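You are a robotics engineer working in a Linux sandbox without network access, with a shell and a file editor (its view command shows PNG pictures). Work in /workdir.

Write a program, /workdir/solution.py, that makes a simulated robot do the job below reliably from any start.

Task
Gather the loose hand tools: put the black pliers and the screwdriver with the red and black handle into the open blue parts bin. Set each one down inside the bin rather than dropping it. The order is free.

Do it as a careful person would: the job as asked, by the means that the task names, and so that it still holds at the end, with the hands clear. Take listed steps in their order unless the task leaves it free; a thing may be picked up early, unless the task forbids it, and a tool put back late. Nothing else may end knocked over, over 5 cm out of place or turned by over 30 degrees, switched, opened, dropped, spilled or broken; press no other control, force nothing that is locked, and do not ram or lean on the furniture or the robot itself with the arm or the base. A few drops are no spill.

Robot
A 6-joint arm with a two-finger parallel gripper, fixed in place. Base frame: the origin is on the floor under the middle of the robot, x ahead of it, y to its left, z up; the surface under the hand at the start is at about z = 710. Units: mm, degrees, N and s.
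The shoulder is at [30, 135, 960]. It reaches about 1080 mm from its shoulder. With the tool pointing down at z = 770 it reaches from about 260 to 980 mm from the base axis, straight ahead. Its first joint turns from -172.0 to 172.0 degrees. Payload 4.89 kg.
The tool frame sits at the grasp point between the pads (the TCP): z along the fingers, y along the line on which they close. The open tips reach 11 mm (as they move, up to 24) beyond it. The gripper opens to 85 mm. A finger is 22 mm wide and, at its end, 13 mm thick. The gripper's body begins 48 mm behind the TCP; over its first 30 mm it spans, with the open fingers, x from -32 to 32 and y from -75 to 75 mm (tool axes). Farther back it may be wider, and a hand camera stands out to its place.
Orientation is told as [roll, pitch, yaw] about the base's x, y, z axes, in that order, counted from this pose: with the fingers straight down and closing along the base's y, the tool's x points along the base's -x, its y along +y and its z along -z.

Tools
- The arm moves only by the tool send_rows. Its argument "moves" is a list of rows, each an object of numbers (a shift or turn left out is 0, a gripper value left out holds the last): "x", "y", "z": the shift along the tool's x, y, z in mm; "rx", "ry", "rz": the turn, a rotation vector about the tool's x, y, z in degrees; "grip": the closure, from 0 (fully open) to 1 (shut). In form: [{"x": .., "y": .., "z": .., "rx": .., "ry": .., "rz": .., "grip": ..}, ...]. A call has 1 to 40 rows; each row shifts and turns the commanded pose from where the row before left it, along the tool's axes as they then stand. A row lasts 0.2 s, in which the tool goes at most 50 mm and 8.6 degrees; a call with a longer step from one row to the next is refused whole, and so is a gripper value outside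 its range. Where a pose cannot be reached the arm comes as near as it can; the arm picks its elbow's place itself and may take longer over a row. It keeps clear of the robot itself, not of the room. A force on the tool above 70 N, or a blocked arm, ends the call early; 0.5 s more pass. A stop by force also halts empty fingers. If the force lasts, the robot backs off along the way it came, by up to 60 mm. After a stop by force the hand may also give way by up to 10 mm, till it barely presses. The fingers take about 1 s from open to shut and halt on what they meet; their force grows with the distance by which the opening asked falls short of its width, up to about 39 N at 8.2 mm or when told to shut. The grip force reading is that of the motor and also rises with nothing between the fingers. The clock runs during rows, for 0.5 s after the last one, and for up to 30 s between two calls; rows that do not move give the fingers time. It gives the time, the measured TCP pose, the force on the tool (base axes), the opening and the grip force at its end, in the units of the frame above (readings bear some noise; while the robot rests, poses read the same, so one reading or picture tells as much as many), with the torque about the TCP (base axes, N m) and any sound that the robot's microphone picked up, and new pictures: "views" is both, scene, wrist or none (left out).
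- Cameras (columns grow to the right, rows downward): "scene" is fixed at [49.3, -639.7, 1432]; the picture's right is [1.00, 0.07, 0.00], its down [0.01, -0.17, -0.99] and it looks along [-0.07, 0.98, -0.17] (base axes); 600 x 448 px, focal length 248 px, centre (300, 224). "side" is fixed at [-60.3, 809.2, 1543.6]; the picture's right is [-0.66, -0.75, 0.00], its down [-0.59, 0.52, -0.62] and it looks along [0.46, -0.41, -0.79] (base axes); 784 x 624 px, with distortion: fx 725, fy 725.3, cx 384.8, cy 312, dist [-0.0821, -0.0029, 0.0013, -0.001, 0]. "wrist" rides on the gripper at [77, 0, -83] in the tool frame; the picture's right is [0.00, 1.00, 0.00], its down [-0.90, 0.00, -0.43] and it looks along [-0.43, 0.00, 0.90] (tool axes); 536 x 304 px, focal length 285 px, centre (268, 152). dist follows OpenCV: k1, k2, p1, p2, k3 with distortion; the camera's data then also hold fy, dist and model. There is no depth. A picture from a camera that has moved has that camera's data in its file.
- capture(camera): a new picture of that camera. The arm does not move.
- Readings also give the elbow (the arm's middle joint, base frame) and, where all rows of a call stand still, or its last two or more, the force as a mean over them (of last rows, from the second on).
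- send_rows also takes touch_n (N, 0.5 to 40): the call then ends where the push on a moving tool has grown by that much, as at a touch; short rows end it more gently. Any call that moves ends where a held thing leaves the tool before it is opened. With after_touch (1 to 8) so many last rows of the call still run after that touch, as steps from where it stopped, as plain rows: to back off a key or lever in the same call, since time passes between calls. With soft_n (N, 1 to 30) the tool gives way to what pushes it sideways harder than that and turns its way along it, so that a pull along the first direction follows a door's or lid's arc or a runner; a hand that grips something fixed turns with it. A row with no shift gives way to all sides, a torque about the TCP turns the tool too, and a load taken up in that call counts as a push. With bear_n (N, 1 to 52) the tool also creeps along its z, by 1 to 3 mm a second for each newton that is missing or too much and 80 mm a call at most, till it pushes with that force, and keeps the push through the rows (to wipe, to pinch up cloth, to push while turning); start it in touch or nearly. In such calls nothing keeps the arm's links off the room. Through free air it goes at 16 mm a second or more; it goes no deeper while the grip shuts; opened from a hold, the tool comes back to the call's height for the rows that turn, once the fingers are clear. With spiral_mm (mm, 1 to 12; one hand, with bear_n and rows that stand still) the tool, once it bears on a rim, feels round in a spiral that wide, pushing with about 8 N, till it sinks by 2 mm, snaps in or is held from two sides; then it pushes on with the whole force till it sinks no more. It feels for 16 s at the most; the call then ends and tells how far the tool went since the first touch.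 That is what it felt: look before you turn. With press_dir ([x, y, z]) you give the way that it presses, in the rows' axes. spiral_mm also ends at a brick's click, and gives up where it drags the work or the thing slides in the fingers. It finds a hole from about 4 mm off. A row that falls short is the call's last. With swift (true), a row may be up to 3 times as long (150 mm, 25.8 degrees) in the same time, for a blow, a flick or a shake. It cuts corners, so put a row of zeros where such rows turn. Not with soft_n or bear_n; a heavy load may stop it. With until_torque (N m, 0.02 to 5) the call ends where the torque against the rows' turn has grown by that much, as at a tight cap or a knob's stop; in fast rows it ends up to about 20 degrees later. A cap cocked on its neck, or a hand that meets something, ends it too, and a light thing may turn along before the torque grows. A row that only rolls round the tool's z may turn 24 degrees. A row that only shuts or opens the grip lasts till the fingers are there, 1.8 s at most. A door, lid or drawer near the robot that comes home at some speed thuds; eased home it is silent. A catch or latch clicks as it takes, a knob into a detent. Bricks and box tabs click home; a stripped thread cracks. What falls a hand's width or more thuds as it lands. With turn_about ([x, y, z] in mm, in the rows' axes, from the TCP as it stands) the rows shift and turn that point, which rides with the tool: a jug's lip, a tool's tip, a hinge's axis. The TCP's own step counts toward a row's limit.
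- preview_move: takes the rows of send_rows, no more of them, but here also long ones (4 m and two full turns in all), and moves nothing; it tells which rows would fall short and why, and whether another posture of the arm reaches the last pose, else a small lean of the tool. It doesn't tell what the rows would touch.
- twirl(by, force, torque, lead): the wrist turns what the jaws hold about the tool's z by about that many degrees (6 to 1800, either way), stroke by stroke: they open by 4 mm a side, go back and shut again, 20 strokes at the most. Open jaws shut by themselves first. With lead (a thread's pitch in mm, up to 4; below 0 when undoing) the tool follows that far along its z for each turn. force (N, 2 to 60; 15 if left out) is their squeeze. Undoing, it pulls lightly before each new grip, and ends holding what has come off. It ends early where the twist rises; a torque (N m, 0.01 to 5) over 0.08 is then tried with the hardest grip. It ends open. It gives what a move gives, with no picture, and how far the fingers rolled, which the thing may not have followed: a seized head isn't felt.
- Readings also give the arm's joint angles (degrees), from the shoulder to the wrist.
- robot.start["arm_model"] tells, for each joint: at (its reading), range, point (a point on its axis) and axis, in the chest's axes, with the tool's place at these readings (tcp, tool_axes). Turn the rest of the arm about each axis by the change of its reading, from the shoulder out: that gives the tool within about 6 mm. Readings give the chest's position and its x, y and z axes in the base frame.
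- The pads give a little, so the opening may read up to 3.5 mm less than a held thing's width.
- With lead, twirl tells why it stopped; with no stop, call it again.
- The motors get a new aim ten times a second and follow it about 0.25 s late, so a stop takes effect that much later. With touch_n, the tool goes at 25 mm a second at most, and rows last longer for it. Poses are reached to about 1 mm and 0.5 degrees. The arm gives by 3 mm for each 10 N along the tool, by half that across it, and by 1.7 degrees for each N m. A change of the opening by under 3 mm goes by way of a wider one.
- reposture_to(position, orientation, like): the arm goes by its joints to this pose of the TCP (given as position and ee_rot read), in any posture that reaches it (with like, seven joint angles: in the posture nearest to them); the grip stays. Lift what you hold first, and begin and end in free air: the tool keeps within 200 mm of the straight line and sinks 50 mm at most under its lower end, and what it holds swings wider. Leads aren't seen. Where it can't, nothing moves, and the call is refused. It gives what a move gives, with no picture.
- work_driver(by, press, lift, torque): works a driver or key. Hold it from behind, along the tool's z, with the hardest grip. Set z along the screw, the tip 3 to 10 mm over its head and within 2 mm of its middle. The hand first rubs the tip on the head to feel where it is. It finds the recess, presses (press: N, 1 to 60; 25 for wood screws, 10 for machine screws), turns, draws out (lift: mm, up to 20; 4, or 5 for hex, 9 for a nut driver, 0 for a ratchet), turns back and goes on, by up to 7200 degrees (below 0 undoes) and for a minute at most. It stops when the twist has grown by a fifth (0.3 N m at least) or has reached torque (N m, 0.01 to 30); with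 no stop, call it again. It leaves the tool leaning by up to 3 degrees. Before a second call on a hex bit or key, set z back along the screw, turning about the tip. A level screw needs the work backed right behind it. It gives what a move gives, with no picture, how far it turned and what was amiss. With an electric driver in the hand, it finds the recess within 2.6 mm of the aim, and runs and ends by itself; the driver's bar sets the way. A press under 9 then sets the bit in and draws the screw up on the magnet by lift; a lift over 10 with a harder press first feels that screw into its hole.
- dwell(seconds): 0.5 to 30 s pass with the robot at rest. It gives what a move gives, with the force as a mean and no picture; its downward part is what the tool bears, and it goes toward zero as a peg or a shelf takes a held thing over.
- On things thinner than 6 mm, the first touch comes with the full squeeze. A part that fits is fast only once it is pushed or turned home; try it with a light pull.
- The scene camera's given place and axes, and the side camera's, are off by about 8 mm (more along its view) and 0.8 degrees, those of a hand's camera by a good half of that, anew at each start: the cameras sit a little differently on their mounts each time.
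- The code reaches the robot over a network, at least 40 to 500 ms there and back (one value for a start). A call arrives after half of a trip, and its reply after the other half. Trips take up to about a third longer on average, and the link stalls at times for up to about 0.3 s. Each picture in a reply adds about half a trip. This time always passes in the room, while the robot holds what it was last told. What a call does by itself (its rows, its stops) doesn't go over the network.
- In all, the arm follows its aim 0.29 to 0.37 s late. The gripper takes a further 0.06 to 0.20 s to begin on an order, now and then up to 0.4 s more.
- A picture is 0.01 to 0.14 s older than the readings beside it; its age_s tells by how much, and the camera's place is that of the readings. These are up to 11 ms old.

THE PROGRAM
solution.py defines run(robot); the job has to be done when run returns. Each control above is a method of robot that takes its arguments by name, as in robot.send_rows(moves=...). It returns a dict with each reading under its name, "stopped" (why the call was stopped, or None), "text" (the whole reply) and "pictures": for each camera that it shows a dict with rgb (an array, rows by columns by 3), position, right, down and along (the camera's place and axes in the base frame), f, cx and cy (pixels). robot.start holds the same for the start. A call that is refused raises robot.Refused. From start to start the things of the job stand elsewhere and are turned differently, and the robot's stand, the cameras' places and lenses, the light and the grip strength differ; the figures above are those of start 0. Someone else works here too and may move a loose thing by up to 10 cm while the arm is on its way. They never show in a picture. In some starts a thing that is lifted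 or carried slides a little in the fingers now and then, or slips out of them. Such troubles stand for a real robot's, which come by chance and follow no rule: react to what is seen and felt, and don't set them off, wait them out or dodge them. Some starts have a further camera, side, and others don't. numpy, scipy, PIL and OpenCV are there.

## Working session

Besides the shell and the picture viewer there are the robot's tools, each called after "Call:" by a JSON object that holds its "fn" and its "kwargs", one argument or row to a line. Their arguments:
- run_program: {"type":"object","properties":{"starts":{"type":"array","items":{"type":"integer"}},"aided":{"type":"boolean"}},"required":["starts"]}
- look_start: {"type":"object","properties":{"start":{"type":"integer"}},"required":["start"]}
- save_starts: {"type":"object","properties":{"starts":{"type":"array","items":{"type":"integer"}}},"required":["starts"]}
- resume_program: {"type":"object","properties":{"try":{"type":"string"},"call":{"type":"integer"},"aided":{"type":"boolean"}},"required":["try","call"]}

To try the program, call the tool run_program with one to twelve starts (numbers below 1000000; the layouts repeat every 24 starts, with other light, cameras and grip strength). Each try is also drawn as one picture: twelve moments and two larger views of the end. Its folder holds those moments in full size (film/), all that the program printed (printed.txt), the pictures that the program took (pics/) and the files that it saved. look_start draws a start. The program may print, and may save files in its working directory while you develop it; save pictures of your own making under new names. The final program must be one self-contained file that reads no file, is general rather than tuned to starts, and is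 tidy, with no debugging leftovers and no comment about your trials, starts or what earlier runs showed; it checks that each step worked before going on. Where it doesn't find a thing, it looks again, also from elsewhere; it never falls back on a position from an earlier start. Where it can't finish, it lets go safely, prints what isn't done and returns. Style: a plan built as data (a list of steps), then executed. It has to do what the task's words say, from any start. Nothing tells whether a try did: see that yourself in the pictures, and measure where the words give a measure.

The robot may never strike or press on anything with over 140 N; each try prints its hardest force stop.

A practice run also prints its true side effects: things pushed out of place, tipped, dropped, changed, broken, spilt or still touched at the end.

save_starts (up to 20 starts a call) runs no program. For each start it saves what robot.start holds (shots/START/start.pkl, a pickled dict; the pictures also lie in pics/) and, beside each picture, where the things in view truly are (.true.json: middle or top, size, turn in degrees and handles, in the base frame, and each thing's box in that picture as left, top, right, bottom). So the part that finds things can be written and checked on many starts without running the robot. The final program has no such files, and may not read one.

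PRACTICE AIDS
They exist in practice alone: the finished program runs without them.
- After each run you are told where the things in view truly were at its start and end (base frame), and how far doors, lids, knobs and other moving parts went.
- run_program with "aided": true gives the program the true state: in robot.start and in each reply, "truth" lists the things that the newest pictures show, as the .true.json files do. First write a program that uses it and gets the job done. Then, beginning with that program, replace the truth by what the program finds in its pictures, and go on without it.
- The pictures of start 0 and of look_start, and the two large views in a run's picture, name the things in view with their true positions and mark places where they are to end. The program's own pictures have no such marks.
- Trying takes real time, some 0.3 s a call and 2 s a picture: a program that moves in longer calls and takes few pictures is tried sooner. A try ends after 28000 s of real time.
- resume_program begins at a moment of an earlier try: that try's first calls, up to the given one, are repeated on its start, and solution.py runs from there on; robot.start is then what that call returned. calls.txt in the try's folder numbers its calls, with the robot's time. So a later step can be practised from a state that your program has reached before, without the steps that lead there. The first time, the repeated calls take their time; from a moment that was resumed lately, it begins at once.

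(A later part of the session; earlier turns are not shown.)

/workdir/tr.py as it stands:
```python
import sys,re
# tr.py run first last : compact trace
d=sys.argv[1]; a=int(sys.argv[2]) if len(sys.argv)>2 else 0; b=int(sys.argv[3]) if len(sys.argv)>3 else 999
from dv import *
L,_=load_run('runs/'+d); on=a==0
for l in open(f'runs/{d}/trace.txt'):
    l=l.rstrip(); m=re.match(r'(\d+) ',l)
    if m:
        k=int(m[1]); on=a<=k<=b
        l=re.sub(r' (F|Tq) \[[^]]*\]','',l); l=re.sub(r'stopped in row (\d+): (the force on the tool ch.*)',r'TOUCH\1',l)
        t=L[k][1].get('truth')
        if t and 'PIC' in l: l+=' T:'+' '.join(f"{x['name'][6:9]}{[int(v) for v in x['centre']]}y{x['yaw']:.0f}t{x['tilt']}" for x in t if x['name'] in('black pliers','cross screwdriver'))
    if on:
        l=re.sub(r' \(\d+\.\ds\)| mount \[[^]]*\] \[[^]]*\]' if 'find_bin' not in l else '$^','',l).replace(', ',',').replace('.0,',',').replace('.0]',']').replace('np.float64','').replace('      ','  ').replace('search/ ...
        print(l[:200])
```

```bash
cd /workdir && for s in 112 117; do echo == $s; python tr.py 032_start$s 12 | grep -E "set_down|RECOVER|pick_up|best_g|roll" | grep -v "find_bin/look" | sed -e 's/err \[[^]]*\] //' -e 's/stopped in row \([0-9]*\): the held[^T]*/LEFT\1 /' | cut -c1-170 ; done
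```

```text
== 112
  best_grasp (-14,17.4) sk -6 op 20 [-14,17.4,18.8] [0,0,-6] cost 0.1
19 pick_up/set_gap 77.7 [589.8,597.5,735.3] [-0.2,-1.2,54.1] gap 13.1 26.6 j -15.4
20 pick_up 80.0 [590,597.3,826.1] [-0.2,-1.2,54.1] gap 0.2 20.7 j -15.3 PIC LEFT9 T:pli[602,614,717]y-119t0 scr[328,513,725]y49t0
RECOVER <run_path>.Slip: it slipped out of the fingers
  best_grasp (-14,-17.4) sk 6 op 20 [-14,-17.4,18.8] [0,0,6] cost 0.1
30 pick_up/set_gap 109.7 [615.7,588.6,735.4] [0,-1,66] gap 12.8 26.9 j -29.0
31 pick_up 113.1 [615,587.7,888.6] [0,-0.9,66] gap 12.8 26.7 j -29.0 PIC T:pli[601,613,869]y-119t4 scr[328,513,725]y49t0
32 set_down/line_up/carry 126.7 [260.1,763,905.9] [1.1,-0.4,94.5] gap 12.8 26.6 j -29.3
33 set_down/line_up/carry 128.4 [259.5,762.6,887.9] [1.1,-0.4,94.5] gap 12.8 26.8 j -29.3 PIC T:pli[235,778,868]y-90t3 scr[328,513,725]y49t0
34 set_down/line_up 139.0 [258,758.7,887.7] [1,-0.3,93.6] gap 12.8 27.6 j -28.4
35 set_down/lower/feel_down 145.8 [258.4,760.3,748.1] [1,-0.4,93.6] gap 12.8 27.1 j -28.4
36 set_down/lower/feel_down 147.9 [258.3,759.9,741.4] [1,-0.3,93.6] gap 12.8 26.9 j -28.4  TOUCH8
37 set_down/rests_in_bin/view 149.1 [258.4,760,741.8] [1,-0.4,93.6] gap 12.8 26.8 j -28.4 PIC T:pli[234,776,722]y-92t3 scr[328,513,725]y49t0
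38 set_down/let_go/set_gap 150.6 [258.4,760,741.9] [1,-0.4,93.6] gap 20.1 0.0 j -28.4
39 set_down/let_go/rise 153.9 [258.9,759.9,1009.4] [1,-0.3,93.6] gap 20.1 0.1 j -28.4
  best_grasp (-48,0) sk 0 op 48 [-48,0,11.5] [0,0,0] cost 4.4
RECOVER <run_path>.Setback: it is no longer where it was seen
  best_grasp (-48,0) sk 0 op 48 [-48,0,11.5] [0,0,0] cost 4.2
57 pick_up/set_gap 214.1 [249,403.3,737] [0,0.3,46.9] gap 33.0 26.9 j 0.5
58 pick_up 217.5 [248,402.9,888.1] [-0.1,0.4,46.9] gap 33.0 26.9 j 0.6 PIC T:pli[234,776,721]y-91t0 scr[280,438,877]y48t2
59 set_down/line_up/carry 223.3 [274.1,524.4,910.3] [-1,-1.4,0.9] gap 0.0 17.7 j 53.9  LEFT9 
RECOVER <run_path>.Slip: it slipped out of the fingers
  best_grasp (-32,0) sk 180 op 60 [-24.5,-13,21] [-20,-30,156] cost 38.6
69 pick_up/set_gap 265.9 [280.8,588.1,752.9] [-21,-30.2,125.1] gap 21.9 26.9 j -65.1
70 pick_up/set_gap 268.3 [280.8,588.2,753.2] [-21.1,-30.3,125.2] gap 60.8 0.1 j -65.1
RECOVER <run_path>.Setback: the fingers did not close on it
  best_grasp (-32,0) sk 180 op 46 [-23.9,-0,14.1] [0,-30,180] cost 17.8
78 choose_grasp/roll/travel 322.1 [252.9,631.6,886.9] [-7.4,-12.9,70.6] gap 0.1 20.7 j -7.0
79 choose_grasp/roll/feel_down 328.1 [251.5,631.1,768] [-7.4,-12.9,70.6] gap 0.1 22.7 j -6.9  TOUCH27
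80 choose_grasp/roll 329.5 [251.1,631.6,767.7] [-7.3,-13.1,70.7] gap 0.1 21.7 j -7.0
81 choose_grasp/roll 333.1 [225,609.6,763.9] [-7.4,-13,70.6] gap 0.1 19.0 j -5.5
  best_grasp (-48,0) sk 180 op 48 [-40,-0,13.9] [0,-30,180] cost 9.0
90 pick_up/set_gap 369.5 [250.9,600.7,739.2] [0.3,-31.2,131.1] gap 33.2 27.2 j -82.0
91 pick_up 373.1 [251.4,601,886.4] [0.3,-31.2,131.1] gap 0.0 19.1 j -82.0 PIC LEFT13 T:pli[244,797,721]y-89t0 scr[287,587,725]y-51t65
RECOVER <run_path>.Slip: it slipped out of the fingers
  best_grasp (-32,0) sk 180 op 46 [-22.7,-5.9,19.9] [-15,-25,180] cost 18.0
100 pick_up/set_gap 410.5 [272.5,596.2,745.2] [-15.2,-25.6,131.5] gap 27.0 27.1 j -74.5
101 pick_up 413.6 [270.1,595,888.7] [-15.1,-25.6,131.4] gap 0.2 19.8 j -74.4 PIC LEFT12 T:pli[244,797,721]y-89t0 scr[270,560,718]y-37t
RECOVER <run_path>.Slip: it slipped out of the fingers
  best_grasp (-48,0) sk 180 op 48 [-48,0,11.5] [0,0,180] cost 2.7
110 pick_up/set_gap 446.2 [232.4,588.7,737.5] [0.1,-0.3,143.3] gap 33.4 27.0 j -82.3
111 pick_up 449.6 [232.4,588.6,888.4] [0.1,-0.4,143.2] gap 33.4 26.6 j -82.3 PIC T:pli[244,797,721]y-89t0 scr[270,560,869]y-37t173
112 set_down/line_up/carry 458.6 [301.2,827.3,904.9] [-4.9,-1.1,86.9] gap 32.9 27.0 j -21.0
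113 set_down/line_up/carry 460.4 [301.1,828.4,888.1] [-4.9,-1,86.9] gap 32.9 26.8 j -21.0 PIC T:pli[244,797,721]y-89t0 scr[300,781,867]y-92t168
114 set_down/line_up 467.5 [299.1,831,887.9] [-4.9,-2,86.3] gap 32.9 26.8 j -20.2
115 set_down/lower/feel_down 474.1 [300.1,830.5,750.3] [-4.9,-2,86.3] gap 32.1 26.4 j -20.3  TOUCH30
116 set_down/rests_in_bin/view 475.3 [300.1,830.4,750.4] [-4.9,-2,86.3] gap 32.1 27.0 j -20.3 PIC T:pli[244,797,721]y-89t0 scr[299,784,722]y-94t159
117 set_down/let_go/set_gap 476.8 [300.1,830.4,750.3] [-4.9,-2,86.3] gap 39.7 0.1 j -20.3
118 set_down/let_go/rise 480.2 [299.3,830.3,1011] [-4.9,-2,86.3] gap 39.7 0.0 j -20.3
== 117
  best_grasp (-14,17.4) sk -6 op 20 [-14,17.4,18.8] [0,0,-6] cost 0.1
21 pick_up/set_gap 85.4 [589.4,598.8,735.3] [0,-1.1,54.7] gap 13.4 33.2 j -15.9
22 pick_up 88.6 [590,597.8,887.7] [0,-1,54.7] gap 13.4 32.3 j -16.0 PIC T:pli[606,605,869]y-120t0 scr[304,305,725]y120t0
23 set_down/line_up/carry 103.3 [288.8,834.6,906.1] [0.1,-1.3,-147.2] gap 13.4 33.1 j -147.3
24 set_down/line_up/carry 105.0 [287.7,834,888.1] [0.1,-1.3,-147.2] gap 13.4 32.8 j -147.2 PIC T:pli[270,833,869]y38t3 scr[304,305,725]y120t0
25 set_down/line_up 115.1 [287.2,833,888.4] [-1.4,-1,-142.1] gap 13.4 32.6 j -152.6
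26 set_down/lower/feel_down 121.9 [286,833.8,749] [-1.4,-1,-142.1] gap 13.4 32.5 j -152.5
27 set_down/lower/feel_down 124.2 [286,832.5,740.2] [-1.4,-1,-142.1] gap 13.4 32.6 j -152.5  TOUCH9
28 set_down/rests_in_bin/view 125.2 [286,832.6,740.4] [-1.4,-1,-142.1] gap 13.4 32.7 j -152.5 PIC T:pli[268,831,722]y43t2 scr[304,305,725]y120t0
29 set_down/let_go/set_gap 127.2 [286.8,832.6,740.2] [-1.5,-0.9,-141.9] gap 20.0 0.0 j -152.7
30 set_down/let_go/rise 130.4 [286.5,832.7,1009.3] [-1.5,-0.9,-141.9] gap 20.0 0.0 j -152.7
  best_grasp (-48,0) sk 180 op 48 [-48,0,11.5] [0,0,180] cost 0.1
RECOVER <run_path>.Setback: it is no longer where it was seen
  best_grasp (-48,0) sk 180 op 48 [-48,-1.2,14] [-5,0,180] cost 2.1
48 pick_up/set_gap 195.5 [358.4,172.9,738.1] [-4.9,0,-59.9] gap 34.0 32.4 j 68.5
49 pick_up 198.7 [358.5,172,887.1] [-4.9,-0.1,-59.9] gap 34.0 32.9 j 68.4 PIC T:pli[269,831,721]y43t0 scr[334,213,874]y120t0
50 set_down/line_up/carry 210.8 [307.4,734.7,908.6] [8.7,3.6,-152.7] gap 0.0 24.6 j -142.6  LEFT38 
RECOVER <run_path>.Slip: it slipped out of the fingers
  best_grasp (-48,0) sk 180 op 48 [-46.9,-0,12.4] [0,-5,180] cost 3.0
60 pick_up/set_gap 246.6 [367.6,674.4,737.7] [-0.5,-5.3,175.2] gap 33.6 33.1 j -121.8
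61 pick_up 249.7 [366.3,674.4,888.2] [-0.5,-5.3,175.2] gap 0.0 20.7 j -121.7 PIC LEFT13 T:pli[269,831,721]y43t0 scr[399,698,722]y22t10
RECOVER <run_path>.Slip: it slipped out of the fingers
  best_grasp (-48,0) sk 180 op 48 [-41.5,-0,14] [0,-25,180] cost 8.2
70 pick_up/set_gap 282.6 [352.5,681.2,739.4] [0.1,-26,-154.7] gap 29.6 32.7 j -155.2
71 pick_up 285.2 [353.2,679.9,854] [0.1,-26,-154.6] gap 0.0 24.9 j -155.3 PIC LEFT11 T:pli[269,831,721]y43t0 scr[426,643,725]y42t0
RECOVER <run_path>.Slip: it slipped out of the fingers
  best_grasp (-48,0) sk 0 op 48 [-48,0,11.5] [0,0,0] cost 6.0
82 pick_up/set_gap 316.5 [390,611.3,737.1] [-0.1,0.8,41.8] gap 33.6 32.6 j 8.7
83 pick_up 319.8 [390.3,611.4,886.9] [-0.1,0.8,41.8] gap 5.4 0.9 j 8.7 PIC T:pli[269,831,721]y43t0 scr[387,710,720]y16t139
RECOVER <run_path>.Slip: it slipped out of the fingers
RECOVER <run_path>.Slip: it slipped out of the fingers
  best_grasp (-32,0) sk 180 op 36 [-22.7,-1.6,16.1] [-5,-30,180] cost 26.4
94 pick_up/set_gap 358.6 [365.5,709,741.2] [-4.8,-30.6,-158.2] gap 30.2 32.9 j -153.9
95 pick_up 360.9 [374.9,703.2,829.3] [-4.9,-30.5,-158.2] gap 0.1 26.5 j -154.6 PIC LEFT9 T:pli[269,831,721]y43t0 scr[398,700,721]y31t
RECOVER <run_path>.Slip: it slipped out of the fingers
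  best_grasp (-48,0) sk 180 op 48 [-44.4,-0,13.6] [0,-15,180] cost 7.5
105 pick_up/set_gap 395.8 [362.2,678.2,738.7] [-0.2,-15.2,-152.1] gap 33.6 32.6 j -155.3
106 pick_up 399.0 [362.4,677.2,887.3] [-0.2,-15.3,-152.1] gap 33.6 32.6 j -155.4 PIC T:pli[269,831,721]y43t0 scr[398,699,870]y30t116
107 set_down/line_up/carry 406.5 [276.8,784.2,906.6] [10,-7.2,-128.6] gap 33.6 32.6 j -164.0
108 set_down/line_up/carry 408.2 [278.2,784,887.9] [10,-7.2,-128.6] gap 33.6 32.3 j -164.1 PIC T:pli[269,831,721]y43t0 scr[304,819,876]y55t126
109 set_down/line_up 413.9 [274.5,783.9,887.8] [9.9,-8.2,-134.1] gap 33.6 32.5 j -158.9
110 set_down/lower/feel_down 420.5 [275.5,782.8,749.3] [9.8,-8.2,-134.1] gap 33.6 33.0 j -159.0
111 set_down/lower/feel_down 422.3 [275.7,782.9,744.3] [9.8,-8.2,-134.1] gap 33.6 32.9 j -159.0  TOUCH6
112 set_down/rests_in_bin/view 423.4 [275.8,782.9,744.3] [9.8,-8.2,-134.1] gap 33.6 33.1 j -159.0 PIC T:pli[269,831,721]y43t0 scr[305,815,729]y49t126
113 set_down/let_go/set_gap 425.9 [275.7,783,744.3] [9.8,-8.2,-134.1] gap 40.2 0.1 j -159.0
114 set_down/let_go/rise 429.1 [272.1,772.5,1011.2] [9.8,-8.2,-134.1] gap 40.2 0.0 j -159.1
```

```bash
cd /workdir && python tr.py 032_start112 57 92 | grep -v "spot_\|fit_tool sd.*sup 0.[0-5]" | sed -e 's/err \[[^]]*\] //' -e 's/stopped in row \([0-9]*\): the held[^T]*/LEFT\1 /' -e 's/ inhand.*//' | cut -c1-170
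```

```text
57 pick_up/set_gap 214.1 [249,403.3,737] [0,0.3,46.9] gap 33.0 26.9 j 0.5
58 pick_up 217.5 [248,402.9,888.1] [-0.1,0.4,46.9] gap 33.0 26.9 j 0.6 PIC T:pli[234,776,721]y-91t0 scr[280,438,877]y48t2
  fit_tool sd [280.8,437.4,875.3] [-0.1,1.6,47.1] sp 0.0 sup 0.98
  best_placement tool [5,-17,19.5] [5,0,-170] hand [52.1,-8.2,31] [5,-1.2,-170.3] cost 0.5
59 set_down/line_up/carry 223.3 [274.1,524.4,910.3] [-1,-1.4,0.9] gap 0.0 17.7 j 53.9  LEFT9 
RECOVER <run_path>.Slip: it slipped out of the fingers
60 find_tool/look/rise 225.2 [274,521.6,1009.4] [-1,-1.4,1.4] gap 0.0 17.5 j 53.4
61 find_tool/look 228.8 [292.5,569.1,1009.8] [0.1,17,68.2] gap 84.8 0.1 j -11.2 PIC T:pli[234,776,721]y-91t0 scr[304,588,722]y-32t101
  fit_bin [263.6,755.2,710.1] [0,0,68.8] sup 0.00 ov 0.83
  fit_tool sd [305.8,591,725.5] [0,-0,-30.1] sp 0.0 sup 0.82
  fit_tool sd [306.3,592.1,719] [0,1.2,-29.8] sp 0.0 sup 0.91
  fit_tool sd [299.4,592.8,733.1] [0.7,-16.9,-33.2] sp 0.0 sup 0.86
  fit_tool sd [304.8,589.7,735.5] [0.4,8.3,-28.8] sp 0.0 sup 0.69
  fit_tool sd [296.4,591.3,747.6] [1.9,-23.9,-34.7] sp 0.0 sup 0.84
  fit_tool sd [298.3,588.3,755.9] [4.3,-34.5,-37.3] sp 0.0 sup 0.81
62 find_tool/look 238.7 [323.4,636,1010] [0,17.1,67.8] gap 84.8 0.1 j -10.0 PIC T:pli[234,776,721]y-91t0 scr[304,588,722]y-32t101
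  fit_bin [263.6,755.2,710.1] [0,0,68.7] sup 0.45 ov 0.93
  fit_tool sd [305.1,592,725.5] [-0,-0,-29.6] sp 0.0 sup 0.83
  fit_tool sd [305.4,591.8,718.5] [0.1,0.5,-29.4] sp 0.0 sup 0.87
  fit_tool sd [299.7,594.7,731.1] [-0.1,-18.4,-29.4] sp 0.0 sup 0.91
  fit_tool sd [305.8,592.3,739.2] [0.1,10,-29.8] sp 0.0 sup 0.60
  fit_tool sd [297.5,596,747.6] [-0.2,-26.2,-29.4] sp 0.0 sup 0.86
  fit_tool sd [296.1,596.7,758.8] [-0.3,-30.7,-29.6] sp 0.0 sup 0.76
  best_grasp (-32,0) sk 180 op 60 [-24.5,-13,21] [-20,-30,156] cost 38.6
63 reach_for/travel 249.7 [277,593.4,888.8] [-19.7,-29.8,126.9] gap 59.8 0.0 j -67.1
64 reach_for 254.9 [277.1,592.3,792.8] [-19.7,-29.8,126.9] gap 59.8 0.1 j -67.2 PIC T:pli[234,776,721]y-91t0 scr[304,588,722]y-32t101
  fit_tool sd [306,585.3,728.9] [-0,0.4,-31.6] sp 0.0 sup 0.99
65 reach_for 256.7 [278.9,587.1,795.8] [-19.6,-30.2,124.6] gap 60.4 0.0 j -65.1
66 reach_for/feel_down 259.7 [279.3,586.7,755] [-19.6,-30.2,124.6] gap 59.9 0.1 j -65.2
67 reach_for/feel_down 262.6 [277.8,586.8,742] [-19.5,-30.2,124.5] gap 60.1 0.2 j -65.1  TOUCH12
68 reach_for 264.0 [278,588.1,745.1] [-19.6,-30.2,124.6] gap 60.1 0.1 j -64.9 PIC T:pli[234,776,721]y-91t0 scr[304,588,722]y-32t101
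  fit_tool sd [305.8,580.3,728.7] [-0,1.1,-33.4] sp 0.0 sup 0.97
69 pick_up/set_gap 265.9 [280.8,588.1,752.9] [-21,-30.2,125.1] gap 21.9 26.9 j -65.1
70 pick_up/set_gap 268.3 [280.8,588.2,753.2] [-21.1,-30.3,125.2] gap 60.8 0.1 j -65.1
RECOVER <run_path>.Setback: the fingers did not close on it
71 recover/recover/rise 270.6 [279.6,587.6,880.1] [-19.9,-30.1,124.6] gap 60.8 0.1 j -65.0
72 find_tool/look/rise 273.0 [281.7,588.1,1009.1] [-19.9,-30.1,124.6] gap 60.8 0.1 j -65.1
73 find_tool/look 277.0 [325.6,636.4,1009.7] [0.5,17,67.6] gap 85.1 0.1 j -10.1 PIC T:pli[244,797,721]y-89t0 scr[290,585,722]y-53t101
  fit_bin [267.3,754,710.1] [0,0,70.8] sup 0.30 ov 0.80
74 find_tool/identify/find_bin/look 281.1 [224.2,783.9,1011.3] [0,16.9,145] gap 85.1 0.1 j -70.9 PIC T:pli[244,797,721]y-89t0 scr[290,585,722]y-53t101
75 find_tool/identify/find_bin/look 289.0 [287.4,733,1032.1] [0,17.2,-75.3] gap 85.1 0.1 j 135.4 PIC T:pli[244,797,721]y-89t0 scr[290,585,722]y-53t101
76 find_tool/identify/find_bin/look 297.8 [230.7,760.7,1032.1] [-0.2,16.8,-155.6] gap 85.1 0.0 j -134.4
77 find_tool/identify/find_bin/look 298.8 [230.6,760.7,1032.1] [-0.2,16.8,-155.6] gap 85.1 0.1 j -134.4 PIC T:pli[244,797,721]y-89t0 scr[290,585,722]y-53t101
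  fit_bin [275,780.7,710.1] [0,0,71.4] sup 0.95 ov 0.97
  fit_tool sd [291.4,590.1,725.5] [-0,-0,-50.2] sp 0.0 sup 0.71
  fit_tool sd [292.3,588.6,717.2] [-0,0.7,-50.1] sp 0.0 sup 0.94
  fit_tool sd [288.6,593.3,730.1] [-0.1,-17,-49.3] sp 0.0 sup 0.91
  fit_tool sd [293.4,589,734.3] [-0.3,8.8,-50.8] sp 0.0 sup 0.60
  fit_tool sd [287.5,595.2,745.9] [-0.3,-24.2,-49.3] sp 0.0 sup 0.88
  fit_tool sd [286.7,596.8,758.7] [-0.4,-29.3,-49.3] sp 0.0 sup 0.75
  fit_bin [276.6,780.1,710.1] [0,0,70.6] sup 0.30 ov 0.96
  fit_tool sd [291.4,590.1,725.5] [-0,-0,-50.2] sp 0.0 sup 0.71
  fit_tool sd [292.3,588.6,717.2] [-0,0.7,-50.1] sp 0.0 sup 0.94
  fit_tool sd [288.6,593.3,730.1] [-0.1,-17,-49.3] sp 0.0 sup 0.91
  fit_tool sd [293.4,589,734.3] [-0.3,8.8,-50.8] sp 0.0 sup 0.60
  fit_tool sd [287.5,595.2,745.9] [-0.3,-24.2,-49.3] sp 0.0 sup 0.88
  fit_tool sd [286.7,596.8,758.7] [-0.4,-29.3,-49.3] sp 0.0 sup 0.75
  best_grasp (-32,0) sk 180 op 46 [-23.9,-0,14.1] [0,-30,180] cost 17.8
  best_stroke [252.4,630.8,758.1] [-7.6,-13,70.8] [-26.1,-21.8,-0]
78 choose_grasp/roll/travel 322.1 [252.9,631.6,886.9] [-7.4,-12.9,70.6] gap 0.1 20.7 j -7.0
79 choose_grasp/roll/feel_down 328.1 [251.5,631.1,768] [-7.4,-12.9,70.6] gap 0.1 22.7 j -6.9  TOUCH27
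80 choose_grasp/roll 329.5 [251.1,631.6,767.7] [-7.3,-13.1,70.7] gap 0.1 21.7 j -7.0
81 choose_grasp/roll 333.1 [225,609.6,763.9] [-7.4,-13,70.6] gap 0.1 19.0 j -5.5
82 choose_grasp/find_tool/look/rise 336.3 [227.3,608.6,1009.3] [-7.4,-12.9,70.6] gap 0.1 21.6 j -5.8
83 choose_grasp/find_tool/look 338.6 [309.6,633.7,1008.7] [0.4,17,68.6] gap 85.4 0.1 j -10.1 PIC T:pli[244,797,721]y-89t0 scr[276,573,718]y-49t173
  fit_bin [274.5,780.8,710.1] [0,0,72.2] sup 0.15 ov 0.94
  fit_tool sd [276,574.1,725.5] [0,-0,-48.4] sp 0.0 sup 0.91
  fit_bin [274.5,780.8,710.1] [0,0,72.2] sup 0.15 ov 0.94
  fit_tool sd [276,574.1,725.5] [0,-0,-48.4] sp 0.0 sup 0.91
  best_grasp (-48,0) sk 180 op 48 [-40,-0,13.9] [0,-30,180] cost 9.0
84 reach_for/travel 353.9 [251.2,603.9,887.9] [0.3,-30.3,131.1] gap 48.0 0.0 j -81.5
85 reach_for 359.3 [249.2,604.8,786.8] [0.3,-30.3,131.1] gap 48.0 0.1 j -81.2 PIC T:pli[244,797,721]y-89t0 scr[276,573,718]y-49t173
  fit_tool sd [277.3,571,726.1] [-0,0.9,-48.7] sp 0.0 sup 0.95
86 reach_for 360.9 [250.7,601.9,787] [0.3,-30.8,131.1] gap 48.0 0.1 j -81.8
87 reach_for/feel_down 363.9 [251.3,601.2,743] [0.3,-30.8,131.1] gap 48.0 0.0 j -81.9
88 reach_for/feel_down 366.2 [251.7,601.2,734.1] [0.2,-30.8,131.2] gap 48.0 0.2 j -81.9  TOUCH9
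89 reach_for 367.8 [250.8,600.7,739.1] [0.3,-30.8,131.1] gap 48.0 0.0 j -81.9 PIC T:pli[244,797,721]y-89t0 scr[276,573,718]y-49t173
  fit_tool sd [278.8,569.9,725.6] [-0,1.7,-48.6] sp 0.0 sup 0.97
90 pick_up/set_gap 369.5 [250.9,600.7,739.2] [0.3,-31.2,131.1] gap 33.2 27.2 j -82.0
91 pick_up 373.1 [251.4,601,886.4] [0.3,-31.2,131.1] gap 0.0 19.1 j -82.0 PIC LEFT13 T:pli[244,797,721]y-89t0 scr[287,587,725]y-51t65
RECOVER <run_path>.Slip: it slipped out of the fingers
92 find_tool/look/rise 375.3 [252.3,601.7,1009] [0.3,-31.2,131.1] gap 0.0 19.6 j -82.0
```

```bash
cd /workdir; ls; cat make.sh; wc -l src/*.py; diff -r src src_bak_1730 && echo same
```

```text
binfit0.py
cal.py
cal2.py
dv.py
ed.py
ev.py
exp1.py
fault.py
fault2.py
fault3.py
held.pkl
make.sh
meas.py
mont.py
motion_dev.py
mounts.pkl
mounts0.pkl
old_experiment.py
pics
resumed.py
runs
shots
show.py
solution.py
src
src_bak_1050
src_bak_1450
src_bak_1600
src_bak_1730
start0
t1.py
t10.py
t11.py
t12.py
t13.py
t14.py
t15.py
t16.py
t17.py
t18.py
t19.py
t2.py
t20.py
t21.py
t22.py
t23.py
t24.pkl
t24.py
t25.pkl
t25.py
t26.py
t3.py
t4.py
t5.pkl
t5.py
t6.py
t7.py
t8.py
t9.py
tab.py
tr.py
v
x0.pkl
#!/bin/bash
cd /workdir
if [ "$1" = clean ]; then cat src/[a-y]_*.py > solution.py; else cat src/[a-y]_*.py src/z_dev.py > solution.py; fi
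python -c "import ast;ast.parse(open('solution.py').read())" && wc -l solution.py
  402 src/a_geometry.py
  296 src/b_vision.py
  215 src/c_planning.py
  467 src/d_job.py
   46 src/z_dev.py
 1426 total
same
```

```bash
cd /workdir; cat src/d_job.py
```

```text
# ------------------------------------------------------------------ motion

class Arm:
    """Moves the hand to poses in the base frame and keeps the newest readings."""

    STILL = [{"x": 0.0}] * 2  # rows in which the arm catches up with its aim

    def __init__(self, robot):
        self.robot = robot
        self.read(robot.start)
        self.aim = self.hand

    def read(self, reading):
        roll, pitch, yaw = reading["ee_rot"]
        self.hand = Frame(np.array(reading["position"], float), attitude(yaw, pitch, roll) @ FINGERS_DOWN)
        self.gap, self.torque = reading["finger_gap"], np.array(reading["ft_torque"], float)
        self.picture = (reading.get("pictures") or {}).get("wrist")

    def send(self, rows, aim, **options):
        """Runs rows that lead to aim. Tells whether a touch that was asked for ended them."""
        try:
            reading = self.robot.send_rows(moves=rows, **options)
        except self.robot.Refused as refusal:
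            raise Setback(f"a move was refused ({refusal})") from refusal
        self.read(reading)
        stop = reading["stopped"]
        touched = bool(stop) and "as much as was asked" in stop
        error = self.hand.origin - aim.origin
        if (stop and not touched) or not self.hand.is_near(aim.shifted(touched * error[2] * UP), 5, 2):
            self.aim = self.hand
        else:
            self.aim = aim.shifted(error * (0.4, 0.4, 1 if touched else 0.4))
        if stop and "held thing left" in stop:
            raise Slip("it slipped out of the fingers")
        if stop and not touched:
            raise Setback(f"the move was stopped ({stop})")
        return touched

    def move(self, *goals, stride=40, gap=None, touch=None, look=False):
        """Goes through the goals. With touch (N) it ends where it meets something, and tells so."""
        poses = [self.aim]
        for goal in goals:
            poses += way_between(poses[-1], goal, stride)
        rows = [dict(zip(("x", "y", "z", "rx", "ry", "rz"), before.step_to(after).tolist()))
                for before, after in zip(poses, poses[1:])] + self.STILL
        if gap is not None:
            rows[0] = {**rows[0], "grip": 1 - gap / FULL_GAP}
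        for first in range(0, len(rows), 40):
            options = {"touch_n": touch} if touch else {}
            if look and first + 40 >= len(rows):
                options["views"] = "wrist"
            if self.send(rows[first:first + 40], poses[min(first + 40, len(poses) - 1)], **options):
                return True
        if not look and not self.hand.is_near(poses[-1], 15, 5):
            raise Setback("the hand did not get where it was sent")
        return False

    def feel_down(self, goal, beyond, force=3):
        """Goes down to the goal, slowly at the end and so far beyond it. Tells whether it touched."""
        return (self.move(goal.shifted(8 * UP), stride=5, touch=force)
                or self.move(goal.shifted(-beyond * UP), stride=1.5, touch=force))

    def set_gap(self, gap):
        self.send([{"grip": 1 - min(gap / FULL_GAP, 1)}], self.aim)


# --------------------------------------------------------------------- job

TOOLS = (PLIERS, SCREWDRIVER)
NOMINAL_TABLE = 710
ANY_TWIST = (0, 70, -70, 130, -150)
SEARCH_PLACES = [SHOULDER + radius * heading(azimuth) for radius in (420, 660, 900) for azimuth in (-45, 0, 45, 90)]
CALIBRATION_VIEWS = [  # distance, twists, tilt
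    (280, (-150,), 17), (420, (-130,), -12), (270, (-70,), -14), (330, (0,), 12), (400, (70,), 0), (270, (140,), 17)]
LOCATING_VIEWS = [(300, (0, -70, -150), 0), (300, (70, 130), 0)]
SLANTING_VIEWS = [(300, (0, -70), 14), (300, (70, 0), -14), (300, (-70, -130), -14)]
BLAME = 3  # added to the cost of a grip point each time it fails


class Job:
    """The steps of the job, and what is known about the things so far."""

    def __init__(self, robot):
        self.arm = Arm(robot)
        self.mount = IDENTITY  # the wrist camera's true pose in its reported one
        self.calibrated = False
        self.table = NOMINAL_TABLE
        self.bin = None
        self.hints = {}  # where each tool was last known to be
        self.in_bin = {}  # the tools seen lying in the bin, in its frame
        self.fallen = set()  # the tools that have slipped out and not been set down since
        self.penalties = collections.defaultdict(float)  # for grip points that have failed
        self.obstacle = None  # the direction in which a finger has landed on something beside the tool
        self.strokes_left = 4
        self.sighting = None  # the tool to be taken next, and the view that showed it
        self.grasp = None
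        self.held = None  # the tool in the hand, in tool axes
        self.taken_from = None

    def is_stowed(self, tool):
        return tool in self.in_bin and tool not in self.fallen

    # -- moving and looking

    def rise(self, height):
        """Goes straight up, clear of the bin, and on to this height over the table."""
        hand = self.arm.aim
        levels = sorted({self.table + min(height, CARRY_HEIGHT), self.table + height})
        goals = [within_reach(hand.at_height(level)) for level in levels if level > hand.origin[2] + 3]
        if goals:
            self.arm.move(*goals, stride=25)

    def travel(self, goal, **options):
        """Goes to a pose by way of the safe height."""
        self.rise(SAFE_HEIGHT)
        above = within_reach(goal.at_height(max(goal.origin[2], self.table + SAFE_HEIGHT)))
        self.arm.move(above, goal, **options)

    def carry(self, goal, **options):
        """Goes over a pose, so high that the held tool clears the bin's rim even if it droops, and down to it."""
        start, points = self.arm.aim, self.held.hull()
        droop = math.sin(math.radians(15)) * np.linalg.norm(points, axis=1)
        hang = max((droop - points @ hand.axes[2]).max() for hand in (start, *way_between(start, goal, 30)))
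        clear = max(self.table + RIM[2] + 20 + hang, goal.origin[2])
        level = max(clear, start.origin[2])
        self.arm.move(*(within_reach(hand.at_height(level)) for hand in (start, goal)), stride=30)
        self.arm.move(within_reach(goal.at_height(clear)), goal, stride=15, **options)

    def view(self):
        """What the wrist camera shows now."""
        if self.arm.picture is None:
            self.arm.move(look=True)
        return View(self.arm.picture, self.mount, self.arm.hand, self.arm.gap)

    def look_at(self, place, level, distance, twists=ANY_TWIST, tilt=0):
        """A view of a place so high over the table, or None if it is out of reach."""
        target = np.append(place[:2], self.table + level)
        goal = vantage(target, distance, twists, self.table + SAFE_HEIGHT, tilt)
        if goal is None:
            return None
        self.travel(goal, gap=None if self.held else FULL_GAP, look=True)
        view = self.view()
        if self.held:
            view.hide_tool(self.held.through(view.hand))
        return view

    def search(self, hint):
        """Views of the table: round the hint first, if there is one, then farther and farther off."""
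        middle = self.arm.hand.origin if hint is None else hint
        wide = sorted(SEARCH_PLACES, key=lambda place: np.linalg.norm((place - middle)[:2]))
        looks = [] if hint is None else [(hint, 400, ANY_TWIST), (hint, 520, ANY_TWIST[::-1])]
        for place, distance, twists in looks + [(place, 560, twists) for twists in ((0,), (80,)) for place in wide]:
            view = self.look_at(place, 0, distance, twists)
            if view is not None:
                yield view

    # -- the bin

    def find_bin(self):
        """Finds and measures the bin. The first time, its rim also calibrates the camera."""
        for view in self.search(None if self.bin is None else self.bin.origin):
            rough = spot_bin([view], self.table)
            if rough is None:
                continue
            views = [self.look_at(rough.origin, RIM[2], *way)
                     for way in (LOCATING_VIEWS if self.calibrated else CALIBRATION_VIEWS)]
            views = [view for view in views if view is not None]
            rough = spot_bin(views, self.table) if len(views) > 1 else None
            if rough is None:
                continue
            frame, mount, support = fit_bin(views, rough, self.mount, calibrate=not self.calibrated)
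            if support > 0.75:
                self.bin, self.mount, self.table, self.calibrated = frame, mount, frame.origin[2], True
                return
            raise Setback("the views of the bin do not agree")
        raise Missing("the bin is not to be seen")

    def follow_bin(self, view):
        """Measures the bin anew if the view shows enough of its rim. Tells whether it is still about where it was."""
        frame, _, support = fit_bin([view], self.bin, self.mount)
        overlap = bin_overlap([view], slack=150)
        if support > (0.8 if frame.is_near(self.bin, 4, 2) else 0.55) and overlap(frame) > 0.8:
            self.bin = frame
        return overlap(self.bin) > 0.85

    # -- the tools

    def identify(self, view, tool, least_merit):
        """The tool's pose in a view, or None. One that has fallen may lean on the bin."""
        if view.shows(view.project(self.bin.origin[None])).all() and not self.follow_bin(view):
            self.find_bin()
        best, found = least_merit, None
        for rough, score in spot_tool(view, tool, self.bin):
            if score > least_merit - 0.1 and range_of(rough.frame.origin) < FARTHEST:
                pose, support = fit_tool([view], rough, FROM_AFAR)
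                if tool in self.fallen and support < 0.86 and over_bin(self.bin.into(rough.frame.origin), 60):
                    leaning, leaning_support = fit_leaning([view], rough)
                    if leaning_support > max(support + 0.1, 0.65):
                        pose, support = leaning, leaning_support
                if (score + support) / 2 > best:
                    best, found = (score + support) / 2, pose
        return found

    def find_tool(self, tool):
        """Finds a tool, on the table or in the bin, and measures it from straight above."""
        self.in_bin.pop(tool, None)
        for view in self.search(self.hints.get(tool)):
            pose = self.identify(view, tool, 0.44)
            if pose is None:
                continue
            place = self.bin.origin if over_bin(self.bin.into(pose.frame.origin)) else pose.frame.origin
            if np.linalg.norm(view.camera.into(place) - (0, -60, 400)) > 50:
                view = self.look_at(place, 0, 400)
            pose = view and self.identify(view, tool, 0.56)
            if pose is None:
                continue
            if pose.leans:
                views = [self.look_at(pose.frame.origin, FRONT_HEIGHT, *way) for way in SLANTING_VIEWS]
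                pose, _ = fit_tool([view, *filter(None, views)], pose, LEANING, reaches=(10, 6, 4, 2.5, 2))
            self.sighting, self.hints[tool] = (pose, view), place
            if lies_in_bin(pose.through(self.bin.inverse())):
                self.in_bin[tool] = pose.through(self.bin.inverse())
            return
        raise Missing("it is not to be seen")

    def look_again(self, pose, tolerance):
        """Measures a lying tool from close above, and checks that it has stayed put."""
        again, support = fit_tool([self.view()], pose, FROM_CLOSE_BY)
        if support < 0.5 or np.linalg.norm(pose.frame.step_to(again.frame)[[0, 1, 5]]) > tolerance:
            raise Setback("it is no longer where it was seen")
        return again

    def blame(self, reason):
        """Gives up this attempt, and makes its grip point a worse choice for the next."""
        self.penalties[self.grasp.grip.point] += BLAME
        raise Setback(reason)

    def choose_grasp(self, tool):
        """Chooses how to take the tool. Where there is no way, or only one that has failed, it is rolled first."""
        while True:
            pose, view = self.sighting
            self.grasp = best_grasp(pose, view, self.bin, self.penalties)
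            stuck = self.grasp is None or self.penalties[self.grasp.grip.point] >= BLAME
            stroke = stuck and self.strokes_left > 0 and best_stroke(pose, self.bin, self.obstacle)
            if not stroke:
                break
            self.roll(*stroke)
            self.find_tool(tool)
        if self.grasp is None:
            raise Setback("the hand has no way to take it")

    def roll(self, start, shift):
        """Sets the shut fingertips lightly on a tool and draws them sideways."""
        self.strokes_left, self.obstacle = self.strokes_left - 1, None
        self.penalties.clear()
        self.travel(start.at_height(self.table + CARRY_HEIGHT), gap=1)
        if self.arm.feel_down(start, 8) and self.arm.hand.origin[2] < start.origin[2] + 15:
            self.arm.move(self.arm.aim.shifted(-4 * UP))
            self.arm.move(self.arm.aim.shifted(shift), stride=3)

    def reach_for(self, tool):
        """Sets the open fingers round the tool, at a height that they find by feeling for the ground."""
        (pose, _), grasp = self.sighting, self.grasp
        hover = (2 * tool.axis_height + 15) * UP
        tips_over_ground = grasp.hand.out(fingertips(grasp.grip.opening))[:, 2].min() + tool.axis_height

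        goal = pose.frame * grasp.hand
        self.travel(goal.at_height(self.table + CARRY_HEIGHT), gap=grasp.grip.opening)
        if self.arm.move(goal.shifted(hover), stride=5, touch=3, look=True):
            self.blame("something is in the hand's way")
        pose = self.look_again(pose, 12)

        goal = pose.frame * grasp.hand
        self.arm.move(goal.shifted(hover), stride=5)
        if self.arm.feel_down(goal.shifted(-tips_over_ground * UP), 10):
            height = self.arm.hand.origin[2] + max(tips_over_ground, 1)
            if height > goal.origin[2] + tool.axis_height / 2 + 3:
                self.arm.move(self.arm.aim.shifted(-2.5 * UP))  # a light push tells which finger has landed
                self.obstacle = np.cross(UP, self.arm.torque)
                self.blame("the fingers did not come down beside it")
            goal = goal.at_height(height)
        self.arm.move(goal, stride=3, look=True)
        self.look_again(pose, 6)

    def pick_up(self, tool):
        """Closes the fingers on the tool and lifts it clear of the bin."""
        grip = self.grasp.grip
        self.arm.set_gap(0)
        if abs(self.arm.gap - grip.width) > 7:
            self.arm.set_gap(grip.opening)
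            self.blame("the fingers did not close on it")
        self.held, self.obstacle, hand = self.grasp.held, None, self.arm.aim
        self.in_bin.pop(tool, None)
        outline = hand.out(np.concatenate([self.held.hull(), hand_hull(grip.width)]))
        self.taken_from = hand.shifted(self.bin.axes @ shift_off_walls(self.bin.into(outline)))
        self.arm.move(self.taken_from.shifted(12 * UP), self.taken_from.at_height(self.table + CARRY_HEIGHT),
                      stride=15, look=True)
        self.measure_held(self.view())

    def is_holding(self):
        return self.held is not None and self.arm.gap > 0.3 * self.grasp.grip.width

    def measure_held(self, view):
        """Finds how the tool now lies in the fingers; it may have slid, or swung about the pinch."""
        if not self.is_holding():
            raise Slip("it slipped out of the fingers")
        pinch, fits = np.append(self.grasp.grip.point, 0), []
        for pitch in (0, 12, -12, 25, -25, 40, -40):
            swung = self.grasp.held.frame * turn_about(pinch, attitude(0, pitch))
            pose, support = fit_tool([view], replace(self.held, frame=view.hand * swung), IN_THE_HAND, pinch)
            fits.append((support - 0.003 * abs(pitch), pose))
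            if support > 0.75:
                break
        merit, pose = max(fits, key=lambda fit: fit[0])
        if merit < 0.35:
            self.blame("it does not lie in the fingers as it should")
        self.held = pose.through(view.hand.inverse())

    def choose_placement(self):
        waiting = [tool for tool in TOOLS[TOOLS.index(self.held.tool) + 1:] if tool not in self.in_bin]
        later = [placements(ToolPose(tool, hand_on(tool, grip).inverse()), grip.width, self.bin)
                 for tool in waiting for grip in tool.grips[:2]]
        choice = best_placement(placements(self.held, self.arm.gap, self.bin), self.bin.inverse() * self.arm.hand,
                                self.in_bin.values(), later)
        if choice is None:
            self.blame("it does not fit into the bin as it is held")
        return choice

    def line_up(self):
        """Carries the tool over the bin, looks at both, and gives the hand's pose at the floor."""
        checked = False
        for _ in range(6):
            goal = self.bin * self.choose_placement().hand
            entry = goal.at_height(self.table + CARRY_HEIGHT)
            if checked and self.arm.hand.is_near(entry, 30, 30):
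                self.arm.move(entry, stride=10)
                return goal
            self.carry(entry, look=True)
            view = self.view()
            self.measure_held(view)
            view.hide_tool(self.held.through(view.hand))
            checked = self.follow_bin(view)
            if not checked:
                self.find_bin()
        raise Setback("the hand could not be lined up with the bin")

    def rests_in_bin(self):
        """Whether the held tool is down between the bin's walls, with blue floor round it."""
        view = self.view()
        self.measure_held(view)
        pose = self.held.through(view.hand)
        view.hide_tool(pose)
        grid = np.array([(x, y, 0) for x in range(-80, 81, 5) for y in range(-40, 41, 5)])
        beside = view.project(pose.frame.out(grid))
        blue = view.sample(view.blueness, beside[view.shows(beside)]) > BLUE
        return lies_in_bin(pose.through(self.bin.inverse())) and blue.sum() > 0.4 * len(blue)

    def lower(self, goal):
        """Lowers the held tool until it touches. Tells whether that is at about the goal's height."""
        highest = goal.origin[2] + 16
        touched = self.arm.feel_down(goal, 25)
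        if touched and highest < self.arm.hand.origin[2] < highest + 45:
            self.arm.move(goal, stride=1.5, touch=7)  # if one end has landed first, a light push lays it level
        return touched and self.arm.hand.origin[2] <= highest

    def set_down(self, tool):
        """Lowers the held tool into the bin until it rests there, and lets go."""
        for _ in range(4):
            if self.lower(self.line_up()) and self.rests_in_bin():
                self.hints[tool] = self.bin.origin
                self.fallen.discard(tool)
                self.let_go()
                return
            self.find_bin()
        raise Setback("it did not come to rest on the bin's floor")

    def let_go(self):
        self.arm.set_gap(self.arm.gap + RELEASE)
        self.held = None
        self.rise(SAFE_HEIGHT)

    def put_back(self, on_anything):
        """Lays the held tool down where it was taken or, if something is in the way there, farther from the bin.

        With on_anything it stays on whatever it comes to rest on.
        """
        away = heading(direction_of(self.taken_from.origin - self.bin.origin))
        for distance in (0, 30, 60):
            place = self.taken_from.shifted(distance * away)
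            self.travel(place.at_height(self.table + CARRY_HEIGHT))
            touched = self.arm.feel_down(place, 25, force=8)
            if touched and (on_anything or self.arm.hand.origin[2] < place.origin[2] + 20):
                self.hints[self.held.tool] = place.origin
                self.let_go()
                return

    def recover(self):
        """Frees the hand after a setback and takes it up, clear of the things."""
        for last_chance in (False, False, True):
            if self.held and not self.is_holding():
                self.fallen.add(self.held.tool)
                self.penalties[self.grasp.grip.point] += 0.5
                self.hints[self.held.tool], self.held = self.arm.hand.origin, None
            try:
                self.rise(CARRY_HEIGHT)
                if self.held is None:
                    return
                self.put_back(on_anything=last_chance)
            except Setback as setback:
                print(f"While freeing the hand: {setback}.")


# -------------------------------------------------------------------- plan

PATIENCE = 16  # the weight of the setbacks after which a stage is given up


@dataclass(frozen=True)
class Stage:
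    """Steps that are run in order, and begun again after a setback, until the goal holds."""

    goal: str
    holds: object
    steps: list


def build_plan(job):
    def stow(tool, goal):
        steps = [job.find_tool, job.choose_grasp, job.reach_for, job.pick_up, job.set_down, job.find_tool]
        return Stage(goal, lambda: job.is_stowed(tool), [functools.partial(step, tool) for step in steps])

    return [
        Stage("find the bin", lambda: job.bin is not None, [job.find_bin]),
        stow(PLIERS, "put the pair of pliers into the bin"),
        stow(SCREWDRIVER, "put the screwdriver into the bin"),
        stow(PLIERS, "see that the pair of pliers is still in the bin"),
    ]


def carry_out(stage, job):
    patience = PATIENCE
    while patience > 0:
        try:
            for step in stage.steps:
                step()
                if stage.holds():
                    return True
            raise Setback("it is not where it was put")
        except Setback as setback:
            print(f"Trying to {stage.goal}: {setback}.")
            patience -= setback.weight
            job.recover()
    return False


def run(robot):
    job = Job(robot)
    for stage in build_plan(job):
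        if (not carry_out(stage, job) and job.bin is None) or job.held:
            break
    for tool in TOOLS:
        if job.is_stowed(tool):
            print(f"Done: {tool.name} set down in the bin.")
        elif tool in job.in_bin:
            print(f"Not done: {tool.name} fell into the bin and could not be taken up again to be set down.")
        else:
            print(f"Not done: {tool.name} not in the bin.")
```

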